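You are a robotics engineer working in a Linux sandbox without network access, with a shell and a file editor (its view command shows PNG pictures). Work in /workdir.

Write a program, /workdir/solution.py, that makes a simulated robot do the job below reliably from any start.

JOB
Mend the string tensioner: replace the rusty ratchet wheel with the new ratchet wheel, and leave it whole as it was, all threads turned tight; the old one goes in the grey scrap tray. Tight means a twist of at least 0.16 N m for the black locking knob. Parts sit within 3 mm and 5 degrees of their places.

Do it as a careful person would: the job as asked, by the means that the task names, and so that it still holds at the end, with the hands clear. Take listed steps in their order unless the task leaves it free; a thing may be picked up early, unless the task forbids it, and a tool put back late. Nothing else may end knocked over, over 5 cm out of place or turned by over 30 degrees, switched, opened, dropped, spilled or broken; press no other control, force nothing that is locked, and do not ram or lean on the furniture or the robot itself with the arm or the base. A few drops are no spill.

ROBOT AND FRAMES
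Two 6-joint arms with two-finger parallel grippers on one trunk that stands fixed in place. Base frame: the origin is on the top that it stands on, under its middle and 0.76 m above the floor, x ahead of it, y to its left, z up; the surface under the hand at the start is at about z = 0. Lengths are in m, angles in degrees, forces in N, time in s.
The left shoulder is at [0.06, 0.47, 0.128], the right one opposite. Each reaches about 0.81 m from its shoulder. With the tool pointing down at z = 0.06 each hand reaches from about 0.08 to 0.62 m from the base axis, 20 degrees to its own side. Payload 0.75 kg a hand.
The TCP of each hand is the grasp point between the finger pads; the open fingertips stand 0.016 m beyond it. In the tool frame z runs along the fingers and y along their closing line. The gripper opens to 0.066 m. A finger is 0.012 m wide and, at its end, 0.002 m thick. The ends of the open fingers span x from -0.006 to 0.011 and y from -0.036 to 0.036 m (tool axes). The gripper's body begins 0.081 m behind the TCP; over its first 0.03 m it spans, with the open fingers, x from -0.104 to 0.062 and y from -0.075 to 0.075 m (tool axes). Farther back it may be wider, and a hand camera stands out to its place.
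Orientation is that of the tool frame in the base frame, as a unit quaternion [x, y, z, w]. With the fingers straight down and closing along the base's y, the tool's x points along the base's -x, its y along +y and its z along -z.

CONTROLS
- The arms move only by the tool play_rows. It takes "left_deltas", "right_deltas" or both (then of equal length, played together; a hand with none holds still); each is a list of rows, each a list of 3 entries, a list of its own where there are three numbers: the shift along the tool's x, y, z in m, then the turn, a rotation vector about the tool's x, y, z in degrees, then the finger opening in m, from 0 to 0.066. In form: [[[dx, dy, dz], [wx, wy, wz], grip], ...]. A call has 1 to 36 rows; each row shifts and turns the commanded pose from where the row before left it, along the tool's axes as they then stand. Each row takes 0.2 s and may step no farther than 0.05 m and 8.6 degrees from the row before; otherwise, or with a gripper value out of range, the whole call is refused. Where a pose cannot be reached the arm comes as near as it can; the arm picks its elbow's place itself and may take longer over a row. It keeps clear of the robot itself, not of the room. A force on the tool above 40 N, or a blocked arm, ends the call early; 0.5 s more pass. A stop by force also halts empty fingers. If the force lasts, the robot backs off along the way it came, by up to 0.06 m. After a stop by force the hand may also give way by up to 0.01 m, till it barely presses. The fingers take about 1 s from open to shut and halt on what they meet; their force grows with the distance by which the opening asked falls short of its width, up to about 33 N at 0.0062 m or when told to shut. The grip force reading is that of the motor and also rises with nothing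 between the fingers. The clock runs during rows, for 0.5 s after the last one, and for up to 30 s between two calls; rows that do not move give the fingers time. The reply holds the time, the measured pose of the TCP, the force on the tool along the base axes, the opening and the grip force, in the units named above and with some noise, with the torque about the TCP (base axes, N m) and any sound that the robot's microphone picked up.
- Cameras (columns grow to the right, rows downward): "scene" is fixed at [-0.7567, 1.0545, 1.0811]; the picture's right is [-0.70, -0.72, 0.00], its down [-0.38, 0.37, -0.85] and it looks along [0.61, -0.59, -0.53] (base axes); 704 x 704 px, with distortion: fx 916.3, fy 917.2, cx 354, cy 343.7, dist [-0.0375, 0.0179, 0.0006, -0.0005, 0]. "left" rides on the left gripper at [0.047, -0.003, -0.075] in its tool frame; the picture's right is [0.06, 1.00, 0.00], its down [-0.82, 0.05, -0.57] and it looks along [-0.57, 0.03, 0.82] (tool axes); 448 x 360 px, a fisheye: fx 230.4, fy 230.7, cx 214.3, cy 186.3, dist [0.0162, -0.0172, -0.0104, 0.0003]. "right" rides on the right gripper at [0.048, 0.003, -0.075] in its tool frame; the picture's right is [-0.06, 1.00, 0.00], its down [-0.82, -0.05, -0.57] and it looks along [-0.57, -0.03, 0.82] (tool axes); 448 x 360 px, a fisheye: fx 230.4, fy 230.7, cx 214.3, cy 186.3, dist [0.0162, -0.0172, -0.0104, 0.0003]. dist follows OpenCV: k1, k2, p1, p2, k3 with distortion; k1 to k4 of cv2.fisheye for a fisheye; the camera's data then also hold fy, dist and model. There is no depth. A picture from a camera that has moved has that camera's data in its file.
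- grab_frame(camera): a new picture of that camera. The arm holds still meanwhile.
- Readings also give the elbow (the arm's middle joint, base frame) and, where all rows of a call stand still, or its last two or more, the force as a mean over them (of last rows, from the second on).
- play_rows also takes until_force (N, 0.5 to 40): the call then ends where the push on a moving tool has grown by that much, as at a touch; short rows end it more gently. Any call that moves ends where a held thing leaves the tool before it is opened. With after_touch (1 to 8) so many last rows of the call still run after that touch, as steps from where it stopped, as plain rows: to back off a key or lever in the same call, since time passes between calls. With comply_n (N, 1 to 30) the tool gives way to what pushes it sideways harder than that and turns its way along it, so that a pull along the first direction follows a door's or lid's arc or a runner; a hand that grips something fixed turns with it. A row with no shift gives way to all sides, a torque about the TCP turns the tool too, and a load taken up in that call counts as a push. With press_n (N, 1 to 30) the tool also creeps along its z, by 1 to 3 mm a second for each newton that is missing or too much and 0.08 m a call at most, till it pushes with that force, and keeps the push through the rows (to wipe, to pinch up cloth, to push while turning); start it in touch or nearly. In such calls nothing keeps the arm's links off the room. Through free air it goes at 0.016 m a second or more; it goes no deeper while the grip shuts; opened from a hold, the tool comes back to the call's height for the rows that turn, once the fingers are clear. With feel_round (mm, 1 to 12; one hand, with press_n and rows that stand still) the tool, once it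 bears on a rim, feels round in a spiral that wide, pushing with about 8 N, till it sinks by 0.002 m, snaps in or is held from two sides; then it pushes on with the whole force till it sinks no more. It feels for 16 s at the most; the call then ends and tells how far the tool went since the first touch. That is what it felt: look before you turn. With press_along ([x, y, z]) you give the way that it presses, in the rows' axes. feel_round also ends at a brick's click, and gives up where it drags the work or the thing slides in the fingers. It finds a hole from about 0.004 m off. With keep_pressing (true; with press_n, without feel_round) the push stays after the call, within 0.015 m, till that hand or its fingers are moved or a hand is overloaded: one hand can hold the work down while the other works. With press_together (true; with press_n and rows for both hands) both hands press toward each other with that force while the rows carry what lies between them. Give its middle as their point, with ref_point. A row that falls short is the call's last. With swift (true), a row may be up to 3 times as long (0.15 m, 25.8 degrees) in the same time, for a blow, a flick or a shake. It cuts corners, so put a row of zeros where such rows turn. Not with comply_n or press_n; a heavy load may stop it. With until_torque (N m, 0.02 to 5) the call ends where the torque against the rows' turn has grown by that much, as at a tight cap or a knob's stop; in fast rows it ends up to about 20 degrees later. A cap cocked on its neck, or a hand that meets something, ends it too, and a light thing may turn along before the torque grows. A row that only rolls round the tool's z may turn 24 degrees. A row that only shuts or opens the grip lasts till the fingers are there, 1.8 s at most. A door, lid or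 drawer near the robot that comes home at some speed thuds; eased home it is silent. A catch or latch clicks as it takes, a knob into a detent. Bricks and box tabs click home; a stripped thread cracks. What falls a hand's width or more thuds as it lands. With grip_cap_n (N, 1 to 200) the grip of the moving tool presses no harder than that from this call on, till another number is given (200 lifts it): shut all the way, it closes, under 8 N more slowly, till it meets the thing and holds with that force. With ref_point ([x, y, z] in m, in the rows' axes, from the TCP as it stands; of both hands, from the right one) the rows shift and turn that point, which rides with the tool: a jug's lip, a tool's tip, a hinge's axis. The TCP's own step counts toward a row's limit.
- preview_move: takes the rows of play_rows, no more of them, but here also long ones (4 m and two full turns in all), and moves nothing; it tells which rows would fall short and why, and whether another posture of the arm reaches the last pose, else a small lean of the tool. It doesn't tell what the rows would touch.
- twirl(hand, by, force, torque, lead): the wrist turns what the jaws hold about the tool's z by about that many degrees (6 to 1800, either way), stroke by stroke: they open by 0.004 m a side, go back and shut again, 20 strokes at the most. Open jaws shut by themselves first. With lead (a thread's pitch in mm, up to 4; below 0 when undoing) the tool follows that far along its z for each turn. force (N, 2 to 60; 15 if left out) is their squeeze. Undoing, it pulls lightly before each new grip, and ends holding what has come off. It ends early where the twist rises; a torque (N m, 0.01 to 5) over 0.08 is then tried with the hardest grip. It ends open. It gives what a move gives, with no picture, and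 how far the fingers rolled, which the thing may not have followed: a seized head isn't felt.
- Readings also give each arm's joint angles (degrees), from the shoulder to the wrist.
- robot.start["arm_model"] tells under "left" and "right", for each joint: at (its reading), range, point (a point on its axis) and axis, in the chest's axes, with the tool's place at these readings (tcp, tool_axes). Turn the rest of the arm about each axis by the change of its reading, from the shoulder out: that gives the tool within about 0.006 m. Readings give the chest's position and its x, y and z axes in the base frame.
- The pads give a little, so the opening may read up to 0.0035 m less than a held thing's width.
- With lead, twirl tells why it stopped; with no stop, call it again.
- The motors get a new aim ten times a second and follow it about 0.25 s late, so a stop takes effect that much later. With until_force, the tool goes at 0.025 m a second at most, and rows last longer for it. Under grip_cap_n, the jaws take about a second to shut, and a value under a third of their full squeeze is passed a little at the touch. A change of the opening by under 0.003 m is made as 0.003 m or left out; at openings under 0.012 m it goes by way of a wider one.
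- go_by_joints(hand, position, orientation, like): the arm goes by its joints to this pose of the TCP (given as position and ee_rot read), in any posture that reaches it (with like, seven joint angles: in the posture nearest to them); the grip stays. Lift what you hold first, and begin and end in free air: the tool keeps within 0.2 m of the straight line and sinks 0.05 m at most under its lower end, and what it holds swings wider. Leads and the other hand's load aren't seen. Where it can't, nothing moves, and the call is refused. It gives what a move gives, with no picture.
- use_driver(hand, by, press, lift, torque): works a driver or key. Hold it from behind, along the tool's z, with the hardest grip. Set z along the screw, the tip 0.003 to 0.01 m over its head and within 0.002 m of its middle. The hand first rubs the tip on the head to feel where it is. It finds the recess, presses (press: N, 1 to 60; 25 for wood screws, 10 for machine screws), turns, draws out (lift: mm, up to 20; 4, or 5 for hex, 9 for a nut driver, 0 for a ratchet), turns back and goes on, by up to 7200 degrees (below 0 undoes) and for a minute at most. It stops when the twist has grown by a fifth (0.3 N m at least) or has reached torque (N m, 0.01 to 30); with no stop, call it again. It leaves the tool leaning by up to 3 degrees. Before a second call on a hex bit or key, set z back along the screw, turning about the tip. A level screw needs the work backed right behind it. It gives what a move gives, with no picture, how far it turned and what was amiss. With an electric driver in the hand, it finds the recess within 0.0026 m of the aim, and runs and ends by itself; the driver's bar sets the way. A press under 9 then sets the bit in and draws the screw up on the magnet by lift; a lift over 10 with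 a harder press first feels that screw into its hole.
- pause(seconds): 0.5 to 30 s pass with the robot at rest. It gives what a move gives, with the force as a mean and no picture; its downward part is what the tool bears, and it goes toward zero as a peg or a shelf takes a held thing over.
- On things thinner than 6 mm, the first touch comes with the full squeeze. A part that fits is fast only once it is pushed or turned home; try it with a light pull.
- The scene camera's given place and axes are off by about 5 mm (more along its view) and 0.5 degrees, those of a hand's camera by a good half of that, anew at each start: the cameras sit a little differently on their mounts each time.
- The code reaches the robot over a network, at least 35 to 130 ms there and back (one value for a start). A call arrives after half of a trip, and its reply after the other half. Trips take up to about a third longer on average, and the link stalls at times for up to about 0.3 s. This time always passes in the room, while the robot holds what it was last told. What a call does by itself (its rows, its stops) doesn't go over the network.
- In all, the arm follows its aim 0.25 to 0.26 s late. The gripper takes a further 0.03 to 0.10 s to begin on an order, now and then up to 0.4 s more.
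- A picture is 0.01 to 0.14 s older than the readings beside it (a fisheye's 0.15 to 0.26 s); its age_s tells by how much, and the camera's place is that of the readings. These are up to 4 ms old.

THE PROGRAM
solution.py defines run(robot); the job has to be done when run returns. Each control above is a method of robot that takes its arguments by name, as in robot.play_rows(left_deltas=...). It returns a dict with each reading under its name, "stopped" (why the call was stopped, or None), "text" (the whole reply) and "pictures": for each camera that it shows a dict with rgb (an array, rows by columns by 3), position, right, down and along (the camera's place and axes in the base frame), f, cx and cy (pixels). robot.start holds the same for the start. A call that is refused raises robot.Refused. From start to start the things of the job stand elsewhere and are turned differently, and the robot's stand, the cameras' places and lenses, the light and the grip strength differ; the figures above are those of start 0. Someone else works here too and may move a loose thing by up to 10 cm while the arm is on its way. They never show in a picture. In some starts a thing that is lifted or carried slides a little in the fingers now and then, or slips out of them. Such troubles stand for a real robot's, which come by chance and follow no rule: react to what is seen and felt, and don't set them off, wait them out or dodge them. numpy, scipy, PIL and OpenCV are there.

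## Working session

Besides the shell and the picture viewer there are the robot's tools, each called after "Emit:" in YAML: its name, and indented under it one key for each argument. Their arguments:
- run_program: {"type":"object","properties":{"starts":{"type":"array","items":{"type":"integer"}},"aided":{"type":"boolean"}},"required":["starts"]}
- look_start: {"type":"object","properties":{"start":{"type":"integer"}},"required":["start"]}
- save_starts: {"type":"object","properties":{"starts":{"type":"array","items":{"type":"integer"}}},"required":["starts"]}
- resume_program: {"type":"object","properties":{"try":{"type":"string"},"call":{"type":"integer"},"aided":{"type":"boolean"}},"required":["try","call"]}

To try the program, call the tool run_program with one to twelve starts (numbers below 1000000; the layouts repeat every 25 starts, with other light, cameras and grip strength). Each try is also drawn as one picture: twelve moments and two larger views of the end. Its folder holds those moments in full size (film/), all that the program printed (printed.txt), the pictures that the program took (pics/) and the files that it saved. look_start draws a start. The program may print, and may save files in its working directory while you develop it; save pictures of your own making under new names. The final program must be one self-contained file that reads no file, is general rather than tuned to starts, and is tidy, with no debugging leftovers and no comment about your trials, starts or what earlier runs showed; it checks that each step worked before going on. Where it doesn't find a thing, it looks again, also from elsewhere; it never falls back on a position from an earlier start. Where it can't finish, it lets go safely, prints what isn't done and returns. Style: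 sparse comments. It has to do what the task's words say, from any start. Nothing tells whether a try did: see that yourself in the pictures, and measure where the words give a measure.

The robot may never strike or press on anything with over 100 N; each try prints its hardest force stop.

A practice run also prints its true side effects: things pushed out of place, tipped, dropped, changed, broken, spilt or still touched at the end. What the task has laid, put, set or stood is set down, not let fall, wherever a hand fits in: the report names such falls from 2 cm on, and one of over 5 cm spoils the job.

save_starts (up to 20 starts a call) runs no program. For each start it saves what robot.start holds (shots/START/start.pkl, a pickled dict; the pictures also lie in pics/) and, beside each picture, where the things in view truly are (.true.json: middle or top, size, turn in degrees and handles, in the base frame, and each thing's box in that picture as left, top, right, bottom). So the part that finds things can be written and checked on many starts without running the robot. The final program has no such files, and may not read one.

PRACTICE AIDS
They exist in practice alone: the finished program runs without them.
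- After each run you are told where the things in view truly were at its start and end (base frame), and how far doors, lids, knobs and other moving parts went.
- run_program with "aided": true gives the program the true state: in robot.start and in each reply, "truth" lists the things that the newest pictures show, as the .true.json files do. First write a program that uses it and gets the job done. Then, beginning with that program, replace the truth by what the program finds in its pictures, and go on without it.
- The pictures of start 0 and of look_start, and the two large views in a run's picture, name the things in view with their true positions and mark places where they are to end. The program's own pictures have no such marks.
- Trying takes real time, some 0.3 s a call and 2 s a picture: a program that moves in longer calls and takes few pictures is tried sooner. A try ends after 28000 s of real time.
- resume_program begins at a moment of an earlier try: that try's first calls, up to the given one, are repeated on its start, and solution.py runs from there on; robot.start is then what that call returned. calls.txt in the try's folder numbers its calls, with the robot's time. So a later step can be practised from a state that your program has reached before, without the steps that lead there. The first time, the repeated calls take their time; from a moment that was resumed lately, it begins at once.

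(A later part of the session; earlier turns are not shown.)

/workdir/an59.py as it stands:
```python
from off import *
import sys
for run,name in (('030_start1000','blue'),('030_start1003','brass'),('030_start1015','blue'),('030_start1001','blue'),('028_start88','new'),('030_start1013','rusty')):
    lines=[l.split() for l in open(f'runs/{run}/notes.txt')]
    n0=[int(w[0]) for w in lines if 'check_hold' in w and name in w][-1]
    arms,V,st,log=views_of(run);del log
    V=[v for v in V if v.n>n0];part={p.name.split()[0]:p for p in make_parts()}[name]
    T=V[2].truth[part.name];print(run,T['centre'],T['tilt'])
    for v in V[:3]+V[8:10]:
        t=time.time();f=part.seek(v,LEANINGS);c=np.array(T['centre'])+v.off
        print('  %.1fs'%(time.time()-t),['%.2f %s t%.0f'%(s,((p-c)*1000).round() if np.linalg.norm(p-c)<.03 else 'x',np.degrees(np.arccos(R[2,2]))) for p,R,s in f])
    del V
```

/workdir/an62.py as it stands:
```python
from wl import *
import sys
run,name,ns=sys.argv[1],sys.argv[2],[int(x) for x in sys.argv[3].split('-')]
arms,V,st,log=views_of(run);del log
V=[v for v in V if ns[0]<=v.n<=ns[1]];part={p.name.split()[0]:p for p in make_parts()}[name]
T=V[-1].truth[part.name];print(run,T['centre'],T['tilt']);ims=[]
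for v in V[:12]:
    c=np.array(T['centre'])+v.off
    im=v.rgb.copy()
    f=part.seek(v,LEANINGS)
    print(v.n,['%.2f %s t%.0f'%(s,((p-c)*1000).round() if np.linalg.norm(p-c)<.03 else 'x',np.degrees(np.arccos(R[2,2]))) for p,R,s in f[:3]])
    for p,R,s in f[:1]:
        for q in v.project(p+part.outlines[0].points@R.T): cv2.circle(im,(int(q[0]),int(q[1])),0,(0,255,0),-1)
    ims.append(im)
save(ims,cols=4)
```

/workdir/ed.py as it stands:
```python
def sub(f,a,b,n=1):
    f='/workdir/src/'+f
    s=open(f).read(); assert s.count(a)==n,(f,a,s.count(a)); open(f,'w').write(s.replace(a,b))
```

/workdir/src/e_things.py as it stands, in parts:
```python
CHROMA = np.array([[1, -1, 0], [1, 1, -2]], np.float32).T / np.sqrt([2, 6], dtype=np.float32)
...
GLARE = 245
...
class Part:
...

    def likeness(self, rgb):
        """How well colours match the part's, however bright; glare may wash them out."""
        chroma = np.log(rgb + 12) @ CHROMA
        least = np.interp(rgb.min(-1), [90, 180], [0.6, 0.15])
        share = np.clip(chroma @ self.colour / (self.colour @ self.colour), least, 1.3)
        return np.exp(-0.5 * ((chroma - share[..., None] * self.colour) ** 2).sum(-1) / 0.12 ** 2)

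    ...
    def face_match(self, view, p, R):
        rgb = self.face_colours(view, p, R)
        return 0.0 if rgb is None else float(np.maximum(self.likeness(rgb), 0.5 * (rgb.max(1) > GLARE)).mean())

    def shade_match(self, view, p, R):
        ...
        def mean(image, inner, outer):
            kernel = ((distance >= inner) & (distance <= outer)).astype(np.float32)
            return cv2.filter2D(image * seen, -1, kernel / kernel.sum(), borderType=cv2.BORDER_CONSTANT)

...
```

```bash
cd /workdir && cat > e1.py <<'E'
from ed import sub
sub('e_things.py','''    def likeness(self, rgb):
        """How well colours match the part's, however bright; glare may wash them out."""
        chroma = np.log(rgb + 12) @ CHROMA
        least = np.interp(rgb.min(-1), [90, 180], [0.6, 0.15])
''','''    def likeness(self, rgb, least=0.6):
        """How well colours match the part's, however bright, if they may have faded to this share."""
        chroma = np.log(rgb + 12) @ CHROMA
''')
sub('e_things.py','''        return 0.0 if rgb is None else float(np.maximum(self.likeness(rgb), 0.5 * (rgb.max(1) > GLARE)).mean())
''','''        if rgb is None:
            return 0.0
        with_sheen = self.likeness(rgb, np.interp(rgb.min(1), [90, 180], [0.6, 0.15]))
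        return float(np.maximum(with_sheen, 0.5 * (rgb.max(1) > GLARE)).mean())
''')
E
python3 e1.py; ./mk.sh tj tf; python3 an62.py 034_start1007 blue 477-520;  python3 an59.py | cut -c1-90
```

```text
034_start1007 [0.23, -0.133, 0.038] 31
481 ['0.43 [ 7. -4.  2.] t28', '0.34 [ 14.  -7. -10.] t36', '0.12 [-6. 18. 13.] t32']
484 []
487 ['0.24 [-1. -7. -6.] t11', '0.19 [ -9.  -8. -10.] t50']
490 ['0.44 [ 6. -4.  2.] t26']
493 []
497 ['0.25 [  7. -17.  -5.] t19', '0.22 [ 2.  2. -2.] t13', '0.22 [ -8. -16. -11.] t41']
500 ['0.67 [ 7. -2. -2.] t30', '0.28 [11. -1. 12.] t48', '0.27 [  9.  -4. -10.] t16']
503 []
506 ['0.58 [ 3. -2.  4.] t31']
509 []
512 []
515 ['0.52 [ 2.  1. -1.] t15']
030_start1000 [0.218, -0.082, 0.02] 143
  0.7s ['0.58 [-4. -1.  5.] t41', '0.40 [5. 1. 9.] t8', '0.31 [-0.  7. 11.] t38', '0.22 [ 
  0.7s ['0.67 [-3. -0.  4.] t42', '0.43 [ 6.  0. -8.] t11', '0.33 [  5. -10.   7.] t48', '
  0.7s ['0.66 [-4. -1.  5.] t40', '0.40 [9. 1. 8.] t45', '0.27 [  4. -10.   9.] t43', '0.1
  0.7s ['0.63 [-2. -0.  2.] t42', '0.41 [ 6. -1. -4.] t6', '0.29 x t32', '0.19 [16. 12.  7
  0.7s ['0.68 [-3. -1.  6.] t40', '0.37 [10. -0.  8.] t42', '0.21 x t37', '0.19 x t39', '0
030_start1003 [0.26, 0.113, 0.02] 36
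  0.5s ['0.64 [-0.  5.  6.] t39', '0.35 x t27', '0.29 x t4', '0.27 x t52', '0.23 x t8']
  0.6s ['0.61 [0. 4. 6.] t34', '0.35 [-9.  0. 26.] t46', '0.30 x t45', '0.29 x t38', '0.26
  0.6s ['0.64 [0. 5. 5.] t38', '0.37 x t36', '0.35 x t53', '0.30 [-11.  -3.  19.] t22', '0
  0.6s ['0.36 x t56', '0.29 x t17', '0.28 x t42', '0.25 x t35', '0.23 x t37']
  0.6s ['0.27 x t47', '0.26 x t5', '0.23 x t44', '0.21 x t46', '0.19 x t40']
030_start1015 [0.185, 0.082, 0.045] 127
  0.3s ['0.41 [ 5. -9.  7.] t34', '0.38 [1. 5. 5.] t56']
  0.2s ['0.43 [ 1. -8.  5.] t28']
  0.2s ['0.61 [ 1. -8.  0.] t47']
  0.2s []
  0.0s []
030_start1001 [0.154, -0.243, 0.007] 180
  0.3s ['0.21 x t12', '0.21 x t41']
  0.1s []
  0.6s ['0.62 [ 4. -1.  8.] t3', '0.21 [23. -1. 16.] t51', '0.14 [ 12. -17.  17.] t35']
  0.4s ['0.23 x t38', '0.23 x t43', '0.22 [ 5. 20. 19.] t35']
  0.7s ['0.63 [ 4. -1.  9.] t2', '0.23 x t14', '0.22 x t16', '0.12 [  8. -23.   6.] t6']
028_start88 [0.155, 0.067, 0.018] 27
  0.9s ['0.33 x t26', '0.25 x t4', '0.23 x t27', '0.22 x t37', '0.18 x t30']
  2.1s ['0.57 [ 0.  2. 16.] t25', '0.43 x t3', '0.27 x t40', '0.24 x t45', '0.23 x t17']
  1.1s ['0.40 x t3', '0.20 x t32', '0.19 x t38', '0.19 x t33', '0.18 x t44']
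030_start1013 [0.264, -0.154, 0.013] 12
  2.2s ['0.50 [1. 1. 4.] t11', '0.36 x t5', '0.35 x t36', '0.32 x t48']
  1.8s ['0.48 [-1.  0. 11.] t10', '0.34 x t40', '0.22 x t9']
  2.8s ['0.53 [-0.  1.  8.] t10', '0.34 x t46', '0.34 x t33', '0.32 x t51']
  1.6s ['0.64 x t1', '0.33 x t6', '0.32 x t8', '0.31 x t5']
  0.7s ['0.19 x t34', '0.19 x t29', '0.18 x t51', '0.17 x t42', '0.15 x t37']
```

```bash
cd /workdir && for f in runs/02[2-8]*/notes.txt; do grep -B2 -A6 '!! check_hold' $f | awk -v f=$(basename $(dirname $f)) '/ send /{s=$0} /reach_round|in_hand|aim/{r=$0} /check_hold/{print f, substr(r,1,60), "|", substr(s,11,80)} /search/{print "     ->", substr($0,18,90)}'; done; echo; grep -B3 -A5 INJECTED runs/034_start1001/notes.txt | grep -E 'INJ|search' | cut -c1-120
```

```text
022_start1 156   284 reach_round right [1.5 0.8 2.5] pitch -0 | send in row 6 (he held thing left the tool; [183.6 -38.7 123.6] F [ 0. -1.  7.]
     -> brass drum half [183.4 -43.1 58.0] T[192.0 -49.0 52.0] t0
022_start14 149   264 reach_round left [0.4 -1.5 0.0] pitch -0 | send in row 13 he held thing left the tool; [186.2 221.3 75.2] F [0. 1. 3.]
     -> blue drum half [199.1 173.4 15.2] T[195.0 172.0 7.0] t0
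022_start16 137   251 reach_round right [0.3 -0.8 0.8] pitch -0 | send in row 9 (he held thing left the tool; [185.0 -195.5 101.2] F [0. 1. 2.]
     -> blue drum half [169.1 -169.9 35.5] T[172.0 -171.0 29.0] t0
022_start19 140   257 reach_round left [1.3 -0.7 -0.7] pitch -0 | send in row 7 (e held thing left the tool;  [248.0 31.6 140.2] F [ 1. -1.  4.]
     -> blue drum half [245.3 33.7 72.7] T[237.0 41.0 66.0] t0
022_start7 255   432 reach_round right [1.3 1.5 0.4] pitch -0 | send in row 5 (he held thing left the tool; [276.4 -171.8 104.0] F [0. 0. 2.]
     -> brass drum half [296.6 -198.6 14.8] T[297.0 -209.0 7.0] t0
023_start34 208   364 reach_round left [0.2 0.7 -0.8] pitch -0 | send in row 9 (e held thing left the tool;  [205.1 173.2 75.0] F [0. 0. 3.]
     -> new ratchet wheel [122.3 197.9 15.8] T[113.0 198.0 8.0] t0
024_start62 171   307 reach_round right [2.3 -0.0 0.2] pitch -0 | send in row 6 (he held thing left the tool; [189.4 -123.1 109.2] F [-0. -0.  7.]
     -> rusty ratchet wheel [188.2 -127.2 44.1] T[194.0 -133.0 38.0] t0
026_start82 135   253 reach_round right [0.4 -1.2 0.6] pitch 0 | send in row 11 the held thing left the tool [292.4 -200.5 59.5] F [-0. -0.  2.]
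     -> blue drum half [298.3 -204.1 14.7] T[298.0 -214.0 7.0] t0
026_start83 173   314 reach_round right [-0.7 -1.3 1.2] pitch -0 | send in row 6 (he held thing left the tool; [198.3 -85.0 107.1] F [ 0. -1.  7.]
     -> rusty ratchet wheel [199.0 -87.0 44.6] T[197.0 -83.0 38.0] t0
026_start83 279   489 reach_round right [-0.8 -2.2 -2.1] pitch -1 | send in row 5 (he held thing left the tool; [310.2 -207.4 40.5] F [-1. -1.  3.]
     -> blue drum half [310.1 -209.1 14.5] T[310.0 -205.0 7.0] t0
026_start86 207   366 aim off [-0.3 -0.5 -2.6] | send in row 9 (e held thing left the tool;  [240.7 0.0 130.9] F [-1.  2.  8.]
     -> new ratchet wheel [240.4 2.9 44.6] T[246.0 -1.0 38.0] t0
028_start44 159   295 reach_round left [0.8 -0.4 0.7] pitch 0 | send in row 5 (e held thing left the tool;  [248.5 31.0 112.7] F [1. 0. 8.]
     -> brass drum half [246.1 32.8 59.3] T[237.0 41.0 52.0] t0
028_start88 219   389 reach_round right [-1.7 -0.4 -1.2] pitch 0 | send in row 6 (he held thing left the tool; [159.8 40.7 107.5] F [ 1. -1.  2.]
     -> new ratchet wheel [152.4 70.4 26.9] T[155.0 67.0 18.0] t27
028_start89 196   364 reach_round left [-0.1 2.1 0.8] pitch 1 | send in row 5 (e held thing left the tool;  [307.1 231.0 50.1] F [ 0. -0.  2.]
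     -> new ratchet wheel [301.9 228.2 21.1] T[297.0 226.0 14.0] t15
028_start90 178   346 reach_round left [-0.5 0.3 0.5] pitch 0 | send in row 7 (e held thing left the tool;  [191.3 37.1 129.2] F [0. 2. 7.]
     -> brass drum half [192.4 38.9 58.7] T[183.0 42.0 52.0] t0

151   290 send INJECTED   [190.0 -125.5 140.6] F [-0.  1.  3.]
167   324 search blue drum half [288.8 -94.2 15.1] T[295.0 -101.0 7.0] t180
179   343 send INJECTED   [192.4 -148.6 113.4] F [ 0. -1.  3.]
195   377 search brass drum half [190.2 -117.2 35.4] T[196.0 -123.0 29.0] t0
208   399 send INJECTED   [190.3 -120.5 146.8] F [0. 1. 3.]
230   443 search brass drum half [189.8 -117.8 34.8] T[196.0 -123.0 29.0] t0
260   497 send INJECTED   [193.7 -132.8 130.3] F [ 0. -0.  3.]
276   536 search rusty ratchet wheel [226.4 -132.6 38.6] T[232.0 -138.0 30.0] t180
288   554 send INJECTED   [229.0 -152.5 102.1] F [0. 1. 2.]
304   592 search rusty ratchet wheel [225.1 -132.6 37.6] T[231.0 -139.0 30.0] t180
337   641 send INJECTED   [126.2 167.1 74.1] F [-1.  0.  3.]
353   681 search new ratchet wheel [103.1 207.6 23.2] T[117.0 204.0 15.0] t17
437   815 send INJECTED   [250.9 -175.8 180.7] F [1. 1. 3.]
453   851 search blue drum half [261.6 -158.7 14.8] T[267.0 -166.0 7.0] t180
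```

```bash
cd /workdir && ls runs/026_start86; cat runs/026_start86/*.txt | grep -i -E 'side eff|dropp' ; sed -n '/^405 /,/^560 /p' runs/034_start1001/notes.txt | cut -c1-150 | head -90
```

```text
calls.txt
film
film.png
log.pkl
notes.txt
pics
printed.txt
solution.py
state_040.pkl
state_093.pkl
state_110.pkl
state_129.pkl
state_146.pkl
state_169.pkl
state_188.pkl
state_219.pkl
state_253.pkl
state_275.pkl
state_297.pkl
state_321.pkl
state_381.pkl
state_387.pkl
truth.pkl
truth_done.pkl
405   760 refit brass dru [339.5 -393.1 15.3] tilt [0.0 0.0] moved 1.2 q 0.65 T[341.0 -401.0 7.0] t0
405   760 reach_round right [2.0 0.7 -1.2] pitch 0
411   772 in_hand brass dru [184.7 -43.7 151.9] held [1.9 0.6 -1.2] tilt [0.3 0.1] w 46.4 F [-1. -1.  0.] q 0.64 T[193.0 -50.0 145.0] t0
414   779 aim off [0.3 -0.1 -0.2]
416   783 send in row 12 the force on the tool change [184.7 -37.6 123.4] F [-0. -1.  8.]
418   784 in_hand brass dru [185.0 -42.3 120.8] held [1.8 0.5 -0.9] tilt [0.1 -0.1] w 46.4 F [-0. -0.  8.] q 0.64 T[193.0 -48.0 114.0] t0
420   786 send in row 3 (he force on the tool changed [183.7 -37.6 120.6] F [0. 2. 4.]
422   791 lower True off [-0.6 0.7 1.2] F [1. 2. 6.]
425   794 refit brass dru [183.9 -42.6 59.2] tilt [0.0 0.0] moved 0.4 q 0.63 T[191.0 -48.0 52.0] t0
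425   794 persist ===== 8 brass drum half T[191.0 -48.0 52.0] t0
428   800 refit blue drum [288.4 -94.0 14.2] tilt [0.0 0.0] moved 1.0 q 0.66 T[295.0 -101.0 7.0] t180
430   804 lower True off [-0.5 -0.2 -0.4] F [0. 0. 3.]
431   804 refit blue drum [288.8 -94.0 15.0] tilt [0.0 0.0] moved 0.8 q 0.68 T[295.0 -101.0 7.0] t180
431   804 reach_round right [0.0 0.9 -1.3] pitch -1
437   815 send INJECTED   [250.9 -175.8 180.7] F [1. 1. 3.]
437   815 !! check_hold the blue drum half is not where it should be q 0.68
453   851 confirm blue drum [261.0 -159.2 13.3] True q 0.73 T[267.0 -166.0 7.0] t180 UPENDED
453   851 search blue drum half [261.6 -158.7 14.8] T[267.0 -166.0 7.0] t180
453   851 recover ok
456   856 refit blue drum [261.0 -159.3 14.1] tilt [0.0 0.0] moved 1.2 q 0.68 T[267.0 -166.0 7.0] t180
458   860 lower True off [0.9 0.6 1.2] F [1. 2. 4.]
459   860 refit blue drum [261.3 -158.2 14.6] tilt [0.0 0.0] moved 1.3 q 0.70 T[267.0 -166.0 7.0] t180
459   860 reach_round right [-1.6 1.1 1.1] pitch -1
466   877 send in row 13 the held thing left the tool [243.3 -62.7 276.0] F [ 1. -0.  4.]
466   877 !! check_hold the blue drum half is not where it should be q 0.70
477   897 confirm blue drum [183.6 -42.7 73.0] False q 0.00 T[277.0 -54.0 7.0] t0 UPENDED
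492   930 confirm blue drum [269.7 -48.2 12.0] True q 0.76 T[277.0 -54.0 7.0] t0
492   930 search blue drum half [269.3 -47.2 14.6] T[277.0 -54.0 7.0] t0
492   930 recover ok
495   937 refit blue drum [269.3 -47.6 14.2] tilt [0.0 0.0] moved 0.5 q 0.73 T[277.0 -54.0 7.0] t0
497   941 lower True off [-1.4 0.9 1.8] F [1. 2. 3.]
498   941 refit blue drum [269.2 -47.6 14.4] tilt [0.0 0.0] moved 0.3 q 0.75 T[277.0 -54.0 7.0] t0
498   941 reach_round right [-1.8 -0.4 1.9] pitch -3
504   951 in_hand blue drum [183.0 -41.8 157.6] held [-2.0 0.6 1.2] tilt [-4.1 -0.0] w 45.6 F [ 4. 10.  2.] q 0.80 T[191.0 -47.0 150.0] t1
506   956 aim off [-0.5 -0.2 -0.3]
508   960 send in row 12 the force on the tool change [184.2 -42.0 127.0] F [-0.  0.  6.]
510   961 in_hand blue drum [184.7 -42.5 121.7] held [-1.9 0.7 0.9] tilt [-4.4 -0.1] w 45.6 F [-0. -1.  7.] q 0.84 T[193.0 -48.0 114.0] t1
512   963 send in row 3 (he force on the tool changed [183.4 -43.5 126.6] F [-0.  1.  2.]
514   968 lower True off [-1.0 -0.1 2.7] F [-1.  1. 10.]
517   971 refit blue drum [183.6 -42.2 73.2] tilt [0.0 0.0] moved 0.5 q 0.85 T[191.0 -48.0 66.0] t0
517   971 persist ===== 9 blue drum half T[191.0 -48.0 66.0] t0
520   975 refit white nyl [140.5 -166.7 16.2] tilt [0.0 0.0] moved 0.5 q 0.87 T[146.0 -172.0 8.0] t0
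522   979 lower True off [-0.3 1.8 0.9] F [1. 2. 4.]
523   979 refit white nyl [141.0 -167.0 16.4] tilt [0.0 0.0] moved 0.7 q 0.92 T[146.0 -172.0 8.0] t0
523   979 reach_round right [2.3 -0.2 0.8] pitch -0
529   988 in_hand white nyl [182.1 -43.0 153.8] held [1.7 0.6 0.3] tilt [-0.7 0.1] w 24.2 F [-2. -8. -2.] q 0.80 T[190.0 -49.0 146.0] t1
531   993 aim off [0.5 -0.3 -0.0]
533   996 in_hand white nyl [184.9 -43.1 122.9] held [1.4 0.6 0.5] tilt [-1.4 0.2] w 24.2 F [0. 3. 7.] q 0.85 T[193.0 -49.0 115.0] t0
535   998 send in row 4 (he force on the tool changed [183.4 -39.6 128.1] F [-0.  1.  4.]
538  1001 send in row 3 (he force on the tool changed [183.1 -38.4 122.5] F [0. 1. 4.]
540  1005 lower True off [-1.3 -0.2 1.7] F [0. 3. 9.]
543  1008 refit white nyl [183.6 -42.6 89.6] tilt [0.0 0.0] moved 0.6 q 0.90 T[191.0 -48.0 81.0] t0
543  1008 persist ===== 10 white nylon collar T[191.0 -48.0 81.0] t0
546  1013 refit red hand  [223.6 -215.1 19.0] tilt [0.0 0.0] moved 0.2 q 0.78 T[228.0 -221.0 9.0] t0
548  1017 lower True off [1.4 0.1 0.8] F [1. 2. 4.]
549  1017 refit red hand  [223.4 -215.2 18.8] tilt [0.0 0.0] moved 0.3 q 0.77 T[228.0 -221.0 9.0] t0
551  1022 lower True off [-0.7 0.5 0.1] F [1. 1. 4.]
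552  1022 refit red hand  [223.5 -215.4 19.1] tilt [0.0 0.0] moved 0.4 q 0.76 T[228.0 -221.0 9.0] t0
552  1022 reach_round right [0.5 -0.5 -0.7] pitch -0
558  1030 in_hand red hand  [182.8 -43.2 156.5] held [0.3 0.6 -0.7] tilt [-0.4 0.2] w 50.9 F [ 0. -1.  1.] q 0.71 T[191.0 -49.0 147.0] t0
559  1033 aim off [0.5 -0.3 0.6]
561  1036 in_hand red hand  [183.7 -42.8 123.2] held [0.3 0.7 -1.1] tilt [-1.4 0.3] w 50.9 F [0. 1. 3.] q 0.76 T[192.0 -48.0 113.0] t0
563  1039 send in row 6 (he force on the tool changed [183.3 -39.8 108.7] F [ 0. -0.  7.]
564  1040 lower True off [-1.3 -0.8 2.8] F [ 0. -1.  8.]
567  1043 refit red hand  [183.7 -42.9 107.6] tilt [0.0 0.0] moved 0.7 q 0.79 T[192.0 -48.0 98.0] t0
567  1043 persist ===== 11 red hand wheel T[192.0 -48.0 98.0] t0
570  1047 refit black loc [118.9 -218.1 24.8] tilt [0.0 0.0] moved 0.6 q 0.68 T[124.0 -222.0 13.0] t0
572  1051 lower True off [-0.0 0.3 0.4] F [-0.  2.  4.]
573  1051 refit black loc [118.9 -218.5 25.8] tilt [0.0 0.0] moved 1.0 q 0.67 T[124.0 -222.0 13.0] t0
573  1051 reach_round right [0.8 1.1 -0.5] pitch -0
579  1060 in_hand black loc [186.1 -43.3 167.9] held [0.5 0.7 -1.1] tilt [0.2 0.1] w 32.0 F [ -3. -12.  -5.] q 0.69 T[194.0 -48.0 155.0] t1
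581  1065 aim off [0.0 0.5 -1.3]
583  1067 send in row 4 (he force on the tool changed [183.9 -43.7 147.6] F [ 0. -0.  6.]
585  1069 in_hand black loc [184.5 -44.1 146.6] held [0.5 0.6 -1.4] tilt [-0.0 0.1] w 32.0 F [-0. -0.  7.] q 0.72 T[193.0 -49.0 133.0] t0
587  1070 in_hand black loc [184.6 -44.0 161.1] held [0.5 0.6 -1.3] tilt [-0.1 0.2] w 32.0 F [ 0. -1. -6.] q 0.78 T[193.0 -49.0 148.0] t0
588  1073 aim off [-0.2 0.5 -1.0]
590  1075 send in row 5 (he force on the tool changed [184.3 -41.2 147.5] F [ 1. -0.  7.]
592  1077 in_hand black loc [185.0 -41.5 146.5] held [0.5 0.7 -1.3] tilt [-0.0 0.2] w 32.0 F [-0. -1.  8.] q 0.73 T[193.0 -47.0 134.0] t0
594  1078 in_hand black loc [185.2 -40.8 162.7] held [0.3 0.6 -1.0] tilt [0.0 0.3] w 32.0 F [ 0. -1. -6.] q 0.72 T[193.0 -46.0 150.0] t0
597  1085 aim off [-0.0 -0.2 -0.1]
599  1088 send in row 7 (he force on the tool changed [182.5 -43.0 141.7] F [0. 1. 7.]
601  1090 in_hand black loc [183.1 -43.3 140.7] held [0.4 0.7 -1.4] tilt [-0.2 0.4] w 32.0 F [0. 0. 7.] q 0.70 T[191.0 -49.0 128.0] t0
602  1092 roll [182.8 -43.5 140.9] F [-0. -3.  7.] Tz 0.06 q6 167
608  1106 aim off [-0.1 -0.4 -1.1]
610  1111 roll [182.4 -42.6 138.5] F [-3. -3.  2.] Tz 0.04 q6 167
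614  1121 roll [182.8 -42.5 136.6] F [0. 5. 6.] Tz 0.03 q6 167
618  1131 roll [182.5 -42.6 135.2] F [-1.  2. -1.] Tz 0.12 q6 166
622  1141 roll [182.5 -42.9 134.4] F [-2. -5.  0.] Tz 0.08 q6 166
626  1151 roll [182.7 -42.6 133.5] F [ 1.  4. -0.] Tz 0.03 q6 166
630  1161 roll [182.7 -42.9 133.3] F [0. 2. 0.] Tz 0.06 q6 166
```

```bash
cd /workdir && for s in 1001 1000 1013 1002; do echo "## $s"; grep -E 'INJ|left the tool|search|persist|UPEND' runs/034_start$s/notes.txt | grep -v -E 'confirm' | sed -e 's/ F \[.*//' | cut -c1-110 | head -32; done
```

```text
## 1001
103   219 persist ===== 1 black locking knob T[124.0 -222.0 13.0] t0
122   246 persist ===== 2 red hand wheel T[228.0 -221.0 9.0] t0
139   271 persist ===== 3 white nylon collar T[146.0 -172.0 8.0] t0
151   290 send INJECTED   [190.0 -125.5 140.6]
167   324 search blue drum half [288.8 -94.2 15.1] T[295.0 -101.0 7.0] t180
167   324 persist ===== 4 blue drum half T[295.0 -101.0 7.0] t180
179   343 send INJECTED   [192.4 -148.6 113.4]
195   377 search brass drum half [190.2 -117.2 35.4] T[196.0 -123.0 29.0] t0
208   399 send INJECTED   [190.3 -120.5 146.8]
230   443 search brass drum half [189.8 -117.8 34.8] T[196.0 -123.0 29.0] t0
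248   474 persist ===== 5 brass drum half T[341.0 -401.0 7.0] t0
260   497 send INJECTED   [193.7 -132.8 130.3]
276   536 search rusty ratchet wheel [226.4 -132.6 38.6] T[232.0 -138.0 30.0] t180
288   554 send INJECTED   [229.0 -152.5 102.1]
304   592 search rusty ratchet wheel [225.1 -132.6 37.6] T[231.0 -139.0 30.0] t180
323   620 persist ===== 6 rusty ratchet wheel T[220.0 -351.0 12.0] t180
337   641 send INJECTED   [126.2 167.1 74.1]
353   681 search new ratchet wheel [103.1 207.6 23.2] T[117.0 204.0 15.0] t17
395   742 persist ===== 7 new ratchet wheel T[191.0 -48.0 38.0] t0
425   794 persist ===== 8 brass drum half T[191.0 -48.0 52.0] t0
437   815 send INJECTED   [250.9 -175.8 180.7]
453   851 search blue drum half [261.6 -158.7 14.8] T[267.0 -166.0 7.0] t180
466   877 send in row 13 the held thing left the tool [243.3 -62.7 276.0]
492   930 search blue drum half [269.3 -47.2 14.6] T[277.0 -54.0 7.0] t0
517   971 persist ===== 9 blue drum half T[191.0 -48.0 66.0] t0
543  1008 persist ===== 10 white nylon collar T[191.0 -48.0 81.0] t0
567  1043 persist ===== 11 red hand wheel T[192.0 -48.0 98.0] t0
646  1185 persist ===== 12 black locking knob T[191.0 -48.0 120.0] t0
652  1195 persist ===== 13 rusty ratchet wheel T[220.0 -351.0 12.0] t180
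## 1000
 97   209 persist ===== 1 black locking knob T[115.0 -236.0 13.0] t0
114   235 persist ===== 2 red hand wheel T[147.0 -166.0 9.0] t0
131   261 persist ===== 3 white nylon collar T[222.0 -222.0 8.0] t0
143   280 send INJECTED   [209.8 -93.2 140.5]
159   315 search blue drum half [202.7 -96.3 14.8] T[210.0 -99.0 7.0] t0
171   335 send INJECTED   [78.4 -169.7 75.5]
188   372 search blue drum half [150.9 -121.9 23.0] T[157.0 -128.0 17.0] t36
188   372 persist ===== 4 blue drum half T[157.0 -128.0 17.0] t36
199   389 send INJECTED   [280.5 -50.0 168.7]
206   400 search brass drum half [282.4 -52.0 58.7] T[290.0 -55.0 52.0] t0
225   428 persist ===== 5 brass drum half T[67.0 -185.0 7.0] t0
237   448 send INJECTED   [283.4 -129.2 143.9]
259   495 search rusty ratchet wheel [176.1 -91.5 15.3] T[183.0 -93.0 8.0] t0
271   514 send INJECTED   [175.8 -110.3 97.0]
288   558 search rusty ratchet wheel [176.1 -94.2 15.3] T[183.0 -96.0 8.0] t0
306   591 persist ===== 6 rusty ratchet wheel T[294.0 -328.0 12.0] t0
320   612 send INJECTED   [202.9 181.4 75.2]
336   648 search new ratchet wheel [204.8 251.3 22.6] T[216.0 250.0 16.0] t0
378   716 persist ===== 7 new ratchet wheel T[290.0 -55.0 38.0] t0
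390   736 send INJECTED   [189.1 -101.2 113.9]
406   772 search brass drum half [146.4 -90.0 20.1] T[154.0 -94.0 14.0] t18
446   828 persist ===== 8 brass drum half T[290.0 -55.0 52.0] t0
468   868 search blue drum half [154.8 -131.5 20.3] T[161.0 -136.0 13.0] t20
508   926 persist ===== 9 blue drum half T[290.0 -54.0 66.0] t0
527   955 persist ===== 10 white nylon collar T[289.0 -54.0 81.0] t0
547   992 search red hand wheel [137.1 -177.6 18.9] T[143.0 -179.0 9.0] t0
569  1022 persist ===== 11 red hand wheel T[290.0 -54.0 98.0] t0
629  1138 persist ===== 12 black locking knob T[290.0 -54.0 120.0] t0
635  1148 persist ===== 13 rusty ratchet wheel T[294.0 -328.0 12.0] t0
## 1013
 92   204 persist ===== 1 black locking knob T[116.0 -223.0 13.0] t0
109   230 persist ===== 2 red hand wheel T[186.0 -288.0 9.0] t0
126   257 persist ===== 3 white nylon collar T[64.0 -248.0 8.0] t0
138   277 send INJECTED   [106.0 -135.3 110.1]
154   311 search blue drum half [132.9 -117.0 36.9] T[135.0 -118.0 29.0] t0
166   331 send INJECTED   [118.0 -126.0 124.5]
183   370 search blue drum half [133.3 -117.4 37.2] T[136.0 -119.0 29.0] t0
202   401 persist ===== 4 blue drum half T[61.0 -180.0 7.0] t0
221   432 persist ===== 5 brass drum half T[279.0 -201.0 7.0] t0
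233   451 send INJECTED   [204.1 -146.4 138.9]
249   490 search rusty ratchet wheel [315.7 -79.4 15.4] T[318.0 -81.0 8.0] t180
266   518 persist ===== 6 rusty ratchet wheel T[365.0 -309.0 12.0] t180
283   544 send INJECTED   [228.5 180.4 76.1]
299   581 search new ratchet wheel [274.5 185.7 24.2] T[274.0 186.0 15.0] t0
331   634 send in row 6 (he held thing left the tool; [163.0 40.9 105.1]
434   896 search new ratchet wheel [155.4 70.1 25.8] T[158.0 66.0 18.0] t28
480   970 persist ===== 7 new ratchet wheel T[195.0 -65.0 38.0] t0
495   994 send INJECTED   [220.2 -179.5 100.0]
520  1051 search brass drum half [229.7 -198.8 23.4] T[231.0 -196.0 17.0] t29
551  1117 search brass drum half [229.9 -199.5 24.5] T[231.0 -196.0 17.0] t29
593  1179 persist ===== 8 brass drum half T[195.0 -64.0 52.0] t0
617  1216 persist ===== 9 blue drum half T[196.0 -64.0 66.0] t0
637  1250 persist ===== 10 white nylon collar T[196.0 -64.0 81.0] t0
661  1286 persist ===== 11 red hand wheel T[196.0 -65.0 98.0] t0
710  1391 search black locking knob [64.7 -142.6 25.5] T[67.0 -135.0 16.0] t42
807  1564 persist ===== 12 black locking knob T[195.0 -65.0 120.0] t0
813  1575 persist ===== 13 rusty ratchet wheel T[365.0 -309.0 12.0] t180
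## 1002
 94   199 persist ===== 1 black locking knob T[115.0 -216.0 13.0] t0
113   227 persist ===== 2 red hand wheel T[55.0 -161.0 9.0] t0
132   256 persist ===== 3 white nylon collar T[150.0 -173.0 8.0] t0
151   288 persist ===== 4 blue drum half T[117.0 -118.0 7.0] t0
170   324 persist ===== 5 brass drum half T[354.0 -463.0 7.0] t0
181   345 send INJECTED   [206.7 -21.6 152.7]
189   358 search rusty ratchet wheel [209.7 -24.7 43.7] T[199.0 -22.0 38.0] t0
208   388 persist ===== 6 rusty ratchet wheel T[236.0 -270.0 12.0] t0
228   417 send INJECTED   [220.6 155.6 75.1]
244   456 search new ratchet wheel [224.9 213.5 20.6] T[211.0 217.0 12.0] t10
272   503 persist ===== 7 new ratchet wheel T[200.0 -22.0 38.0] t0
286   530 send INJECTED   [234.9 -393.9 75.9]
302   566 search brass drum half [229.1 -437.6 15.9] T[225.0 -433.0 7.0] t0
326   606 persist ===== 8 brass drum half T[200.0 -21.0 52.0] t0
338   630 send INJECTED   [199.5 -34.9 166.0]
360   673 search blue drum half [162.1 -95.9 25.9] T[156.0 -91.0 21.0] t139
453   838 persist ===== 9 blue drum half T[200.0 -22.0 66.0] t0
493   906 persist ===== 10 white nylon collar T[200.0 -21.0 81.0] t0
519   946 persist ===== 11 red hand wheel T[200.0 -21.0 98.0] t0
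577  1064 persist ===== 12 black locking knob T[200.0 -21.0 120.0] t0
583  1074 persist ===== 13 rusty ratchet wheel T[236.0 -270.0 12.0] t0
```

```bash
cd /workdir && printf 'def run(robot):\n    robot.pause(seconds=1)\n' > solution.py; tail -2 runs/026_start86/calls.txt | cut -c1-100
```

```text
423 721.8 s go_by_joints
424 721.8 s grab_frame
```

Emit:
resume_program:
  try: "026_start86"
  call: 387

```text
start 86: the program ran to its end; ended at 671 s after 1 calls; force stops 0; side effects: none; picture: runs/035_start86/film.png
truly, at the start (base frame, m): tensioner base middle [0.246, -0.001, 0.061], turned -100.0 degrees; new ratchet wheel middle [0.245, 0.28, 0.014], turned -2.0 degrees; brass drum half middle [0.246, -0.001, 0.052], turned -100.0 degrees; blue drum half middle [0.246, -0.001, 0.066], turned -100.0 degrees; white nylon collar middle [0.246, -0.001, 0.081], turned -100.0 degrees; red hand wheel middle [0.246, -0.001, 0.098], turned -100.0 degrees; black locking knob middle [0.246, -0.001, 0.12], turned -100.0 degrees; rusty ratchet wheel middle [0.246, -0.001, 0.038], turned -100.0 degrees; winder scrap top [0.24, -0.3, 0.004], turned -77.0 degrees; grey scrap tray middle [0.24, -0.3, 0.016], turned -77.0 degrees; tensioner leaflet middle [0.475, -0.072, 0.133], turned -95.0 degrees; spare part board middle [0.207, 0.228, 0.01], turned -74.0 degrees
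truly, at the end (base frame, m): tensioner base middle [0.246, -0.001, 0.061], turned -100.0 degrees; new ratchet wheel middle [0.245, -0.001, 0.038], turned -100.0 degrees; brass drum half middle [0.246, -0.001, 0.052], turned -102.0 degrees; blue drum half middle [0.246, -0.001, 0.066], turned -101.0 degrees; white nylon collar middle [0.246, -0.001, 0.081], turned -81.0 degrees; red hand wheel middle [0.246, -0.001, 0.098], turned -101.0 degrees; black locking knob middle [0.246, -0.001, 0.12], turned -114.0 degrees; rusty ratchet wheel middle [0.241, -0.299, 0.012], turned -168.0 degrees; winder scrap top [0.24, -0.3, 0.004], turned -77.0 degrees; grey scrap tray middle [0.24, -0.3, 0.016], turned -77.0 degrees; spare part board middle [0.207, 0.228, 0.01], turned -74.0 degrees; tensioner leaflet middle [0.481, -0.072, 0.133], turned -94.0 degrees; string hook middle [0.353, 0.603, 0.006], turned 96.0 degrees; stringing awl middle [0.346, 0.667, 0.006], turned 70.0 degrees; purple racket string middle [0.59, 0.457, 0.001]
```

Emit:
resume_program:
  try: "034_start1001"
  call: 248

```text
start 1001: the program ran to its end; ended at 476 s after 1 calls; force stops 0; side effects: none; picture: runs/036_start1001/film.png
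truly, at the start (base frame, m): tensioner base middle [0.191, -0.048, 0.061], turned -97.0 degrees; new ratchet wheel middle [0.123, 0.212, 0.015], turned 118.0 degrees; brass drum half middle [0.191, -0.048, 0.052], turned -97.0 degrees; blue drum half middle [0.191, -0.048, 0.066], turned -97.0 degrees; white nylon collar middle [0.191, -0.048, 0.081], turned -97.0 degrees; red hand wheel middle [0.191, -0.048, 0.098], turned -97.0 degrees; black locking knob middle [0.191, -0.048, 0.12], turned -97.0 degrees; rusty ratchet wheel middle [0.191, -0.048, 0.038], turned -97.0 degrees; winder scrap top [0.219, -0.352, 0.004], turned -58.0 degrees; grey scrap tray middle [0.219, -0.352, 0.016], turned -58.0 degrees; string hook middle [0.303, 0.603, 0.006], turned 96.0 degrees; stringing awl middle [0.296, 0.667, 0.006], turned 70.0 degrees; purple racket string middle [0.54, 0.457, 0.001]; tensioner leaflet middle [0.434, -0.052, 0.133], turned -94.0 degrees; spare part board middle [0.17, 0.207, 0.01], turned -67.0 degrees; torn-off packet strip middle [0.515, 0.664, 0.0], its own corners [[0.564, 0.639, 0.0], [0.569, 0.658, 0.0], [0.465, 0.688, 0.0], [0.46, 0.67, 0.0]], 100% lying open
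truly, at the end (base frame, m): tensioner base middle [0.191, -0.048, 0.061], turned -97.0 degrees; new ratchet wheel middle [0.123, 0.212, 0.015], turned 118.0 degrees; brass drum half middle [0.341, -0.401, 0.007], turned -34.0 degrees; blue drum half middle [0.295, -0.101, 0.007], turned 116.0 degrees; white nylon collar middle [0.146, -0.172, 0.008], turned -105.0 degrees; red hand wheel middle [0.228, -0.221, 0.009], turned -93.0 degrees; black locking knob middle [0.124, -0.222, 0.013], turned -121.0 degrees; rusty ratchet wheel middle [0.191, -0.048, 0.038], turned -97.0 degrees; winder scrap top [0.219, -0.352, 0.004], turned -58.0 degrees; grey scrap tray middle [0.219, -0.352, 0.016], turned -58.0 degrees; spare part board middle [0.17, 0.207, 0.01], turned -67.0 degrees; string hook middle [0.303, 0.603, 0.006], turned 96.0 degrees; stringing awl middle [0.296, 0.667, 0.006], turned 70.0 degrees; tensioner leaflet middle [0.434, -0.052, 0.133], turned -94.0 degrees; purple racket string middle [0.54, 0.457, 0.001]
```

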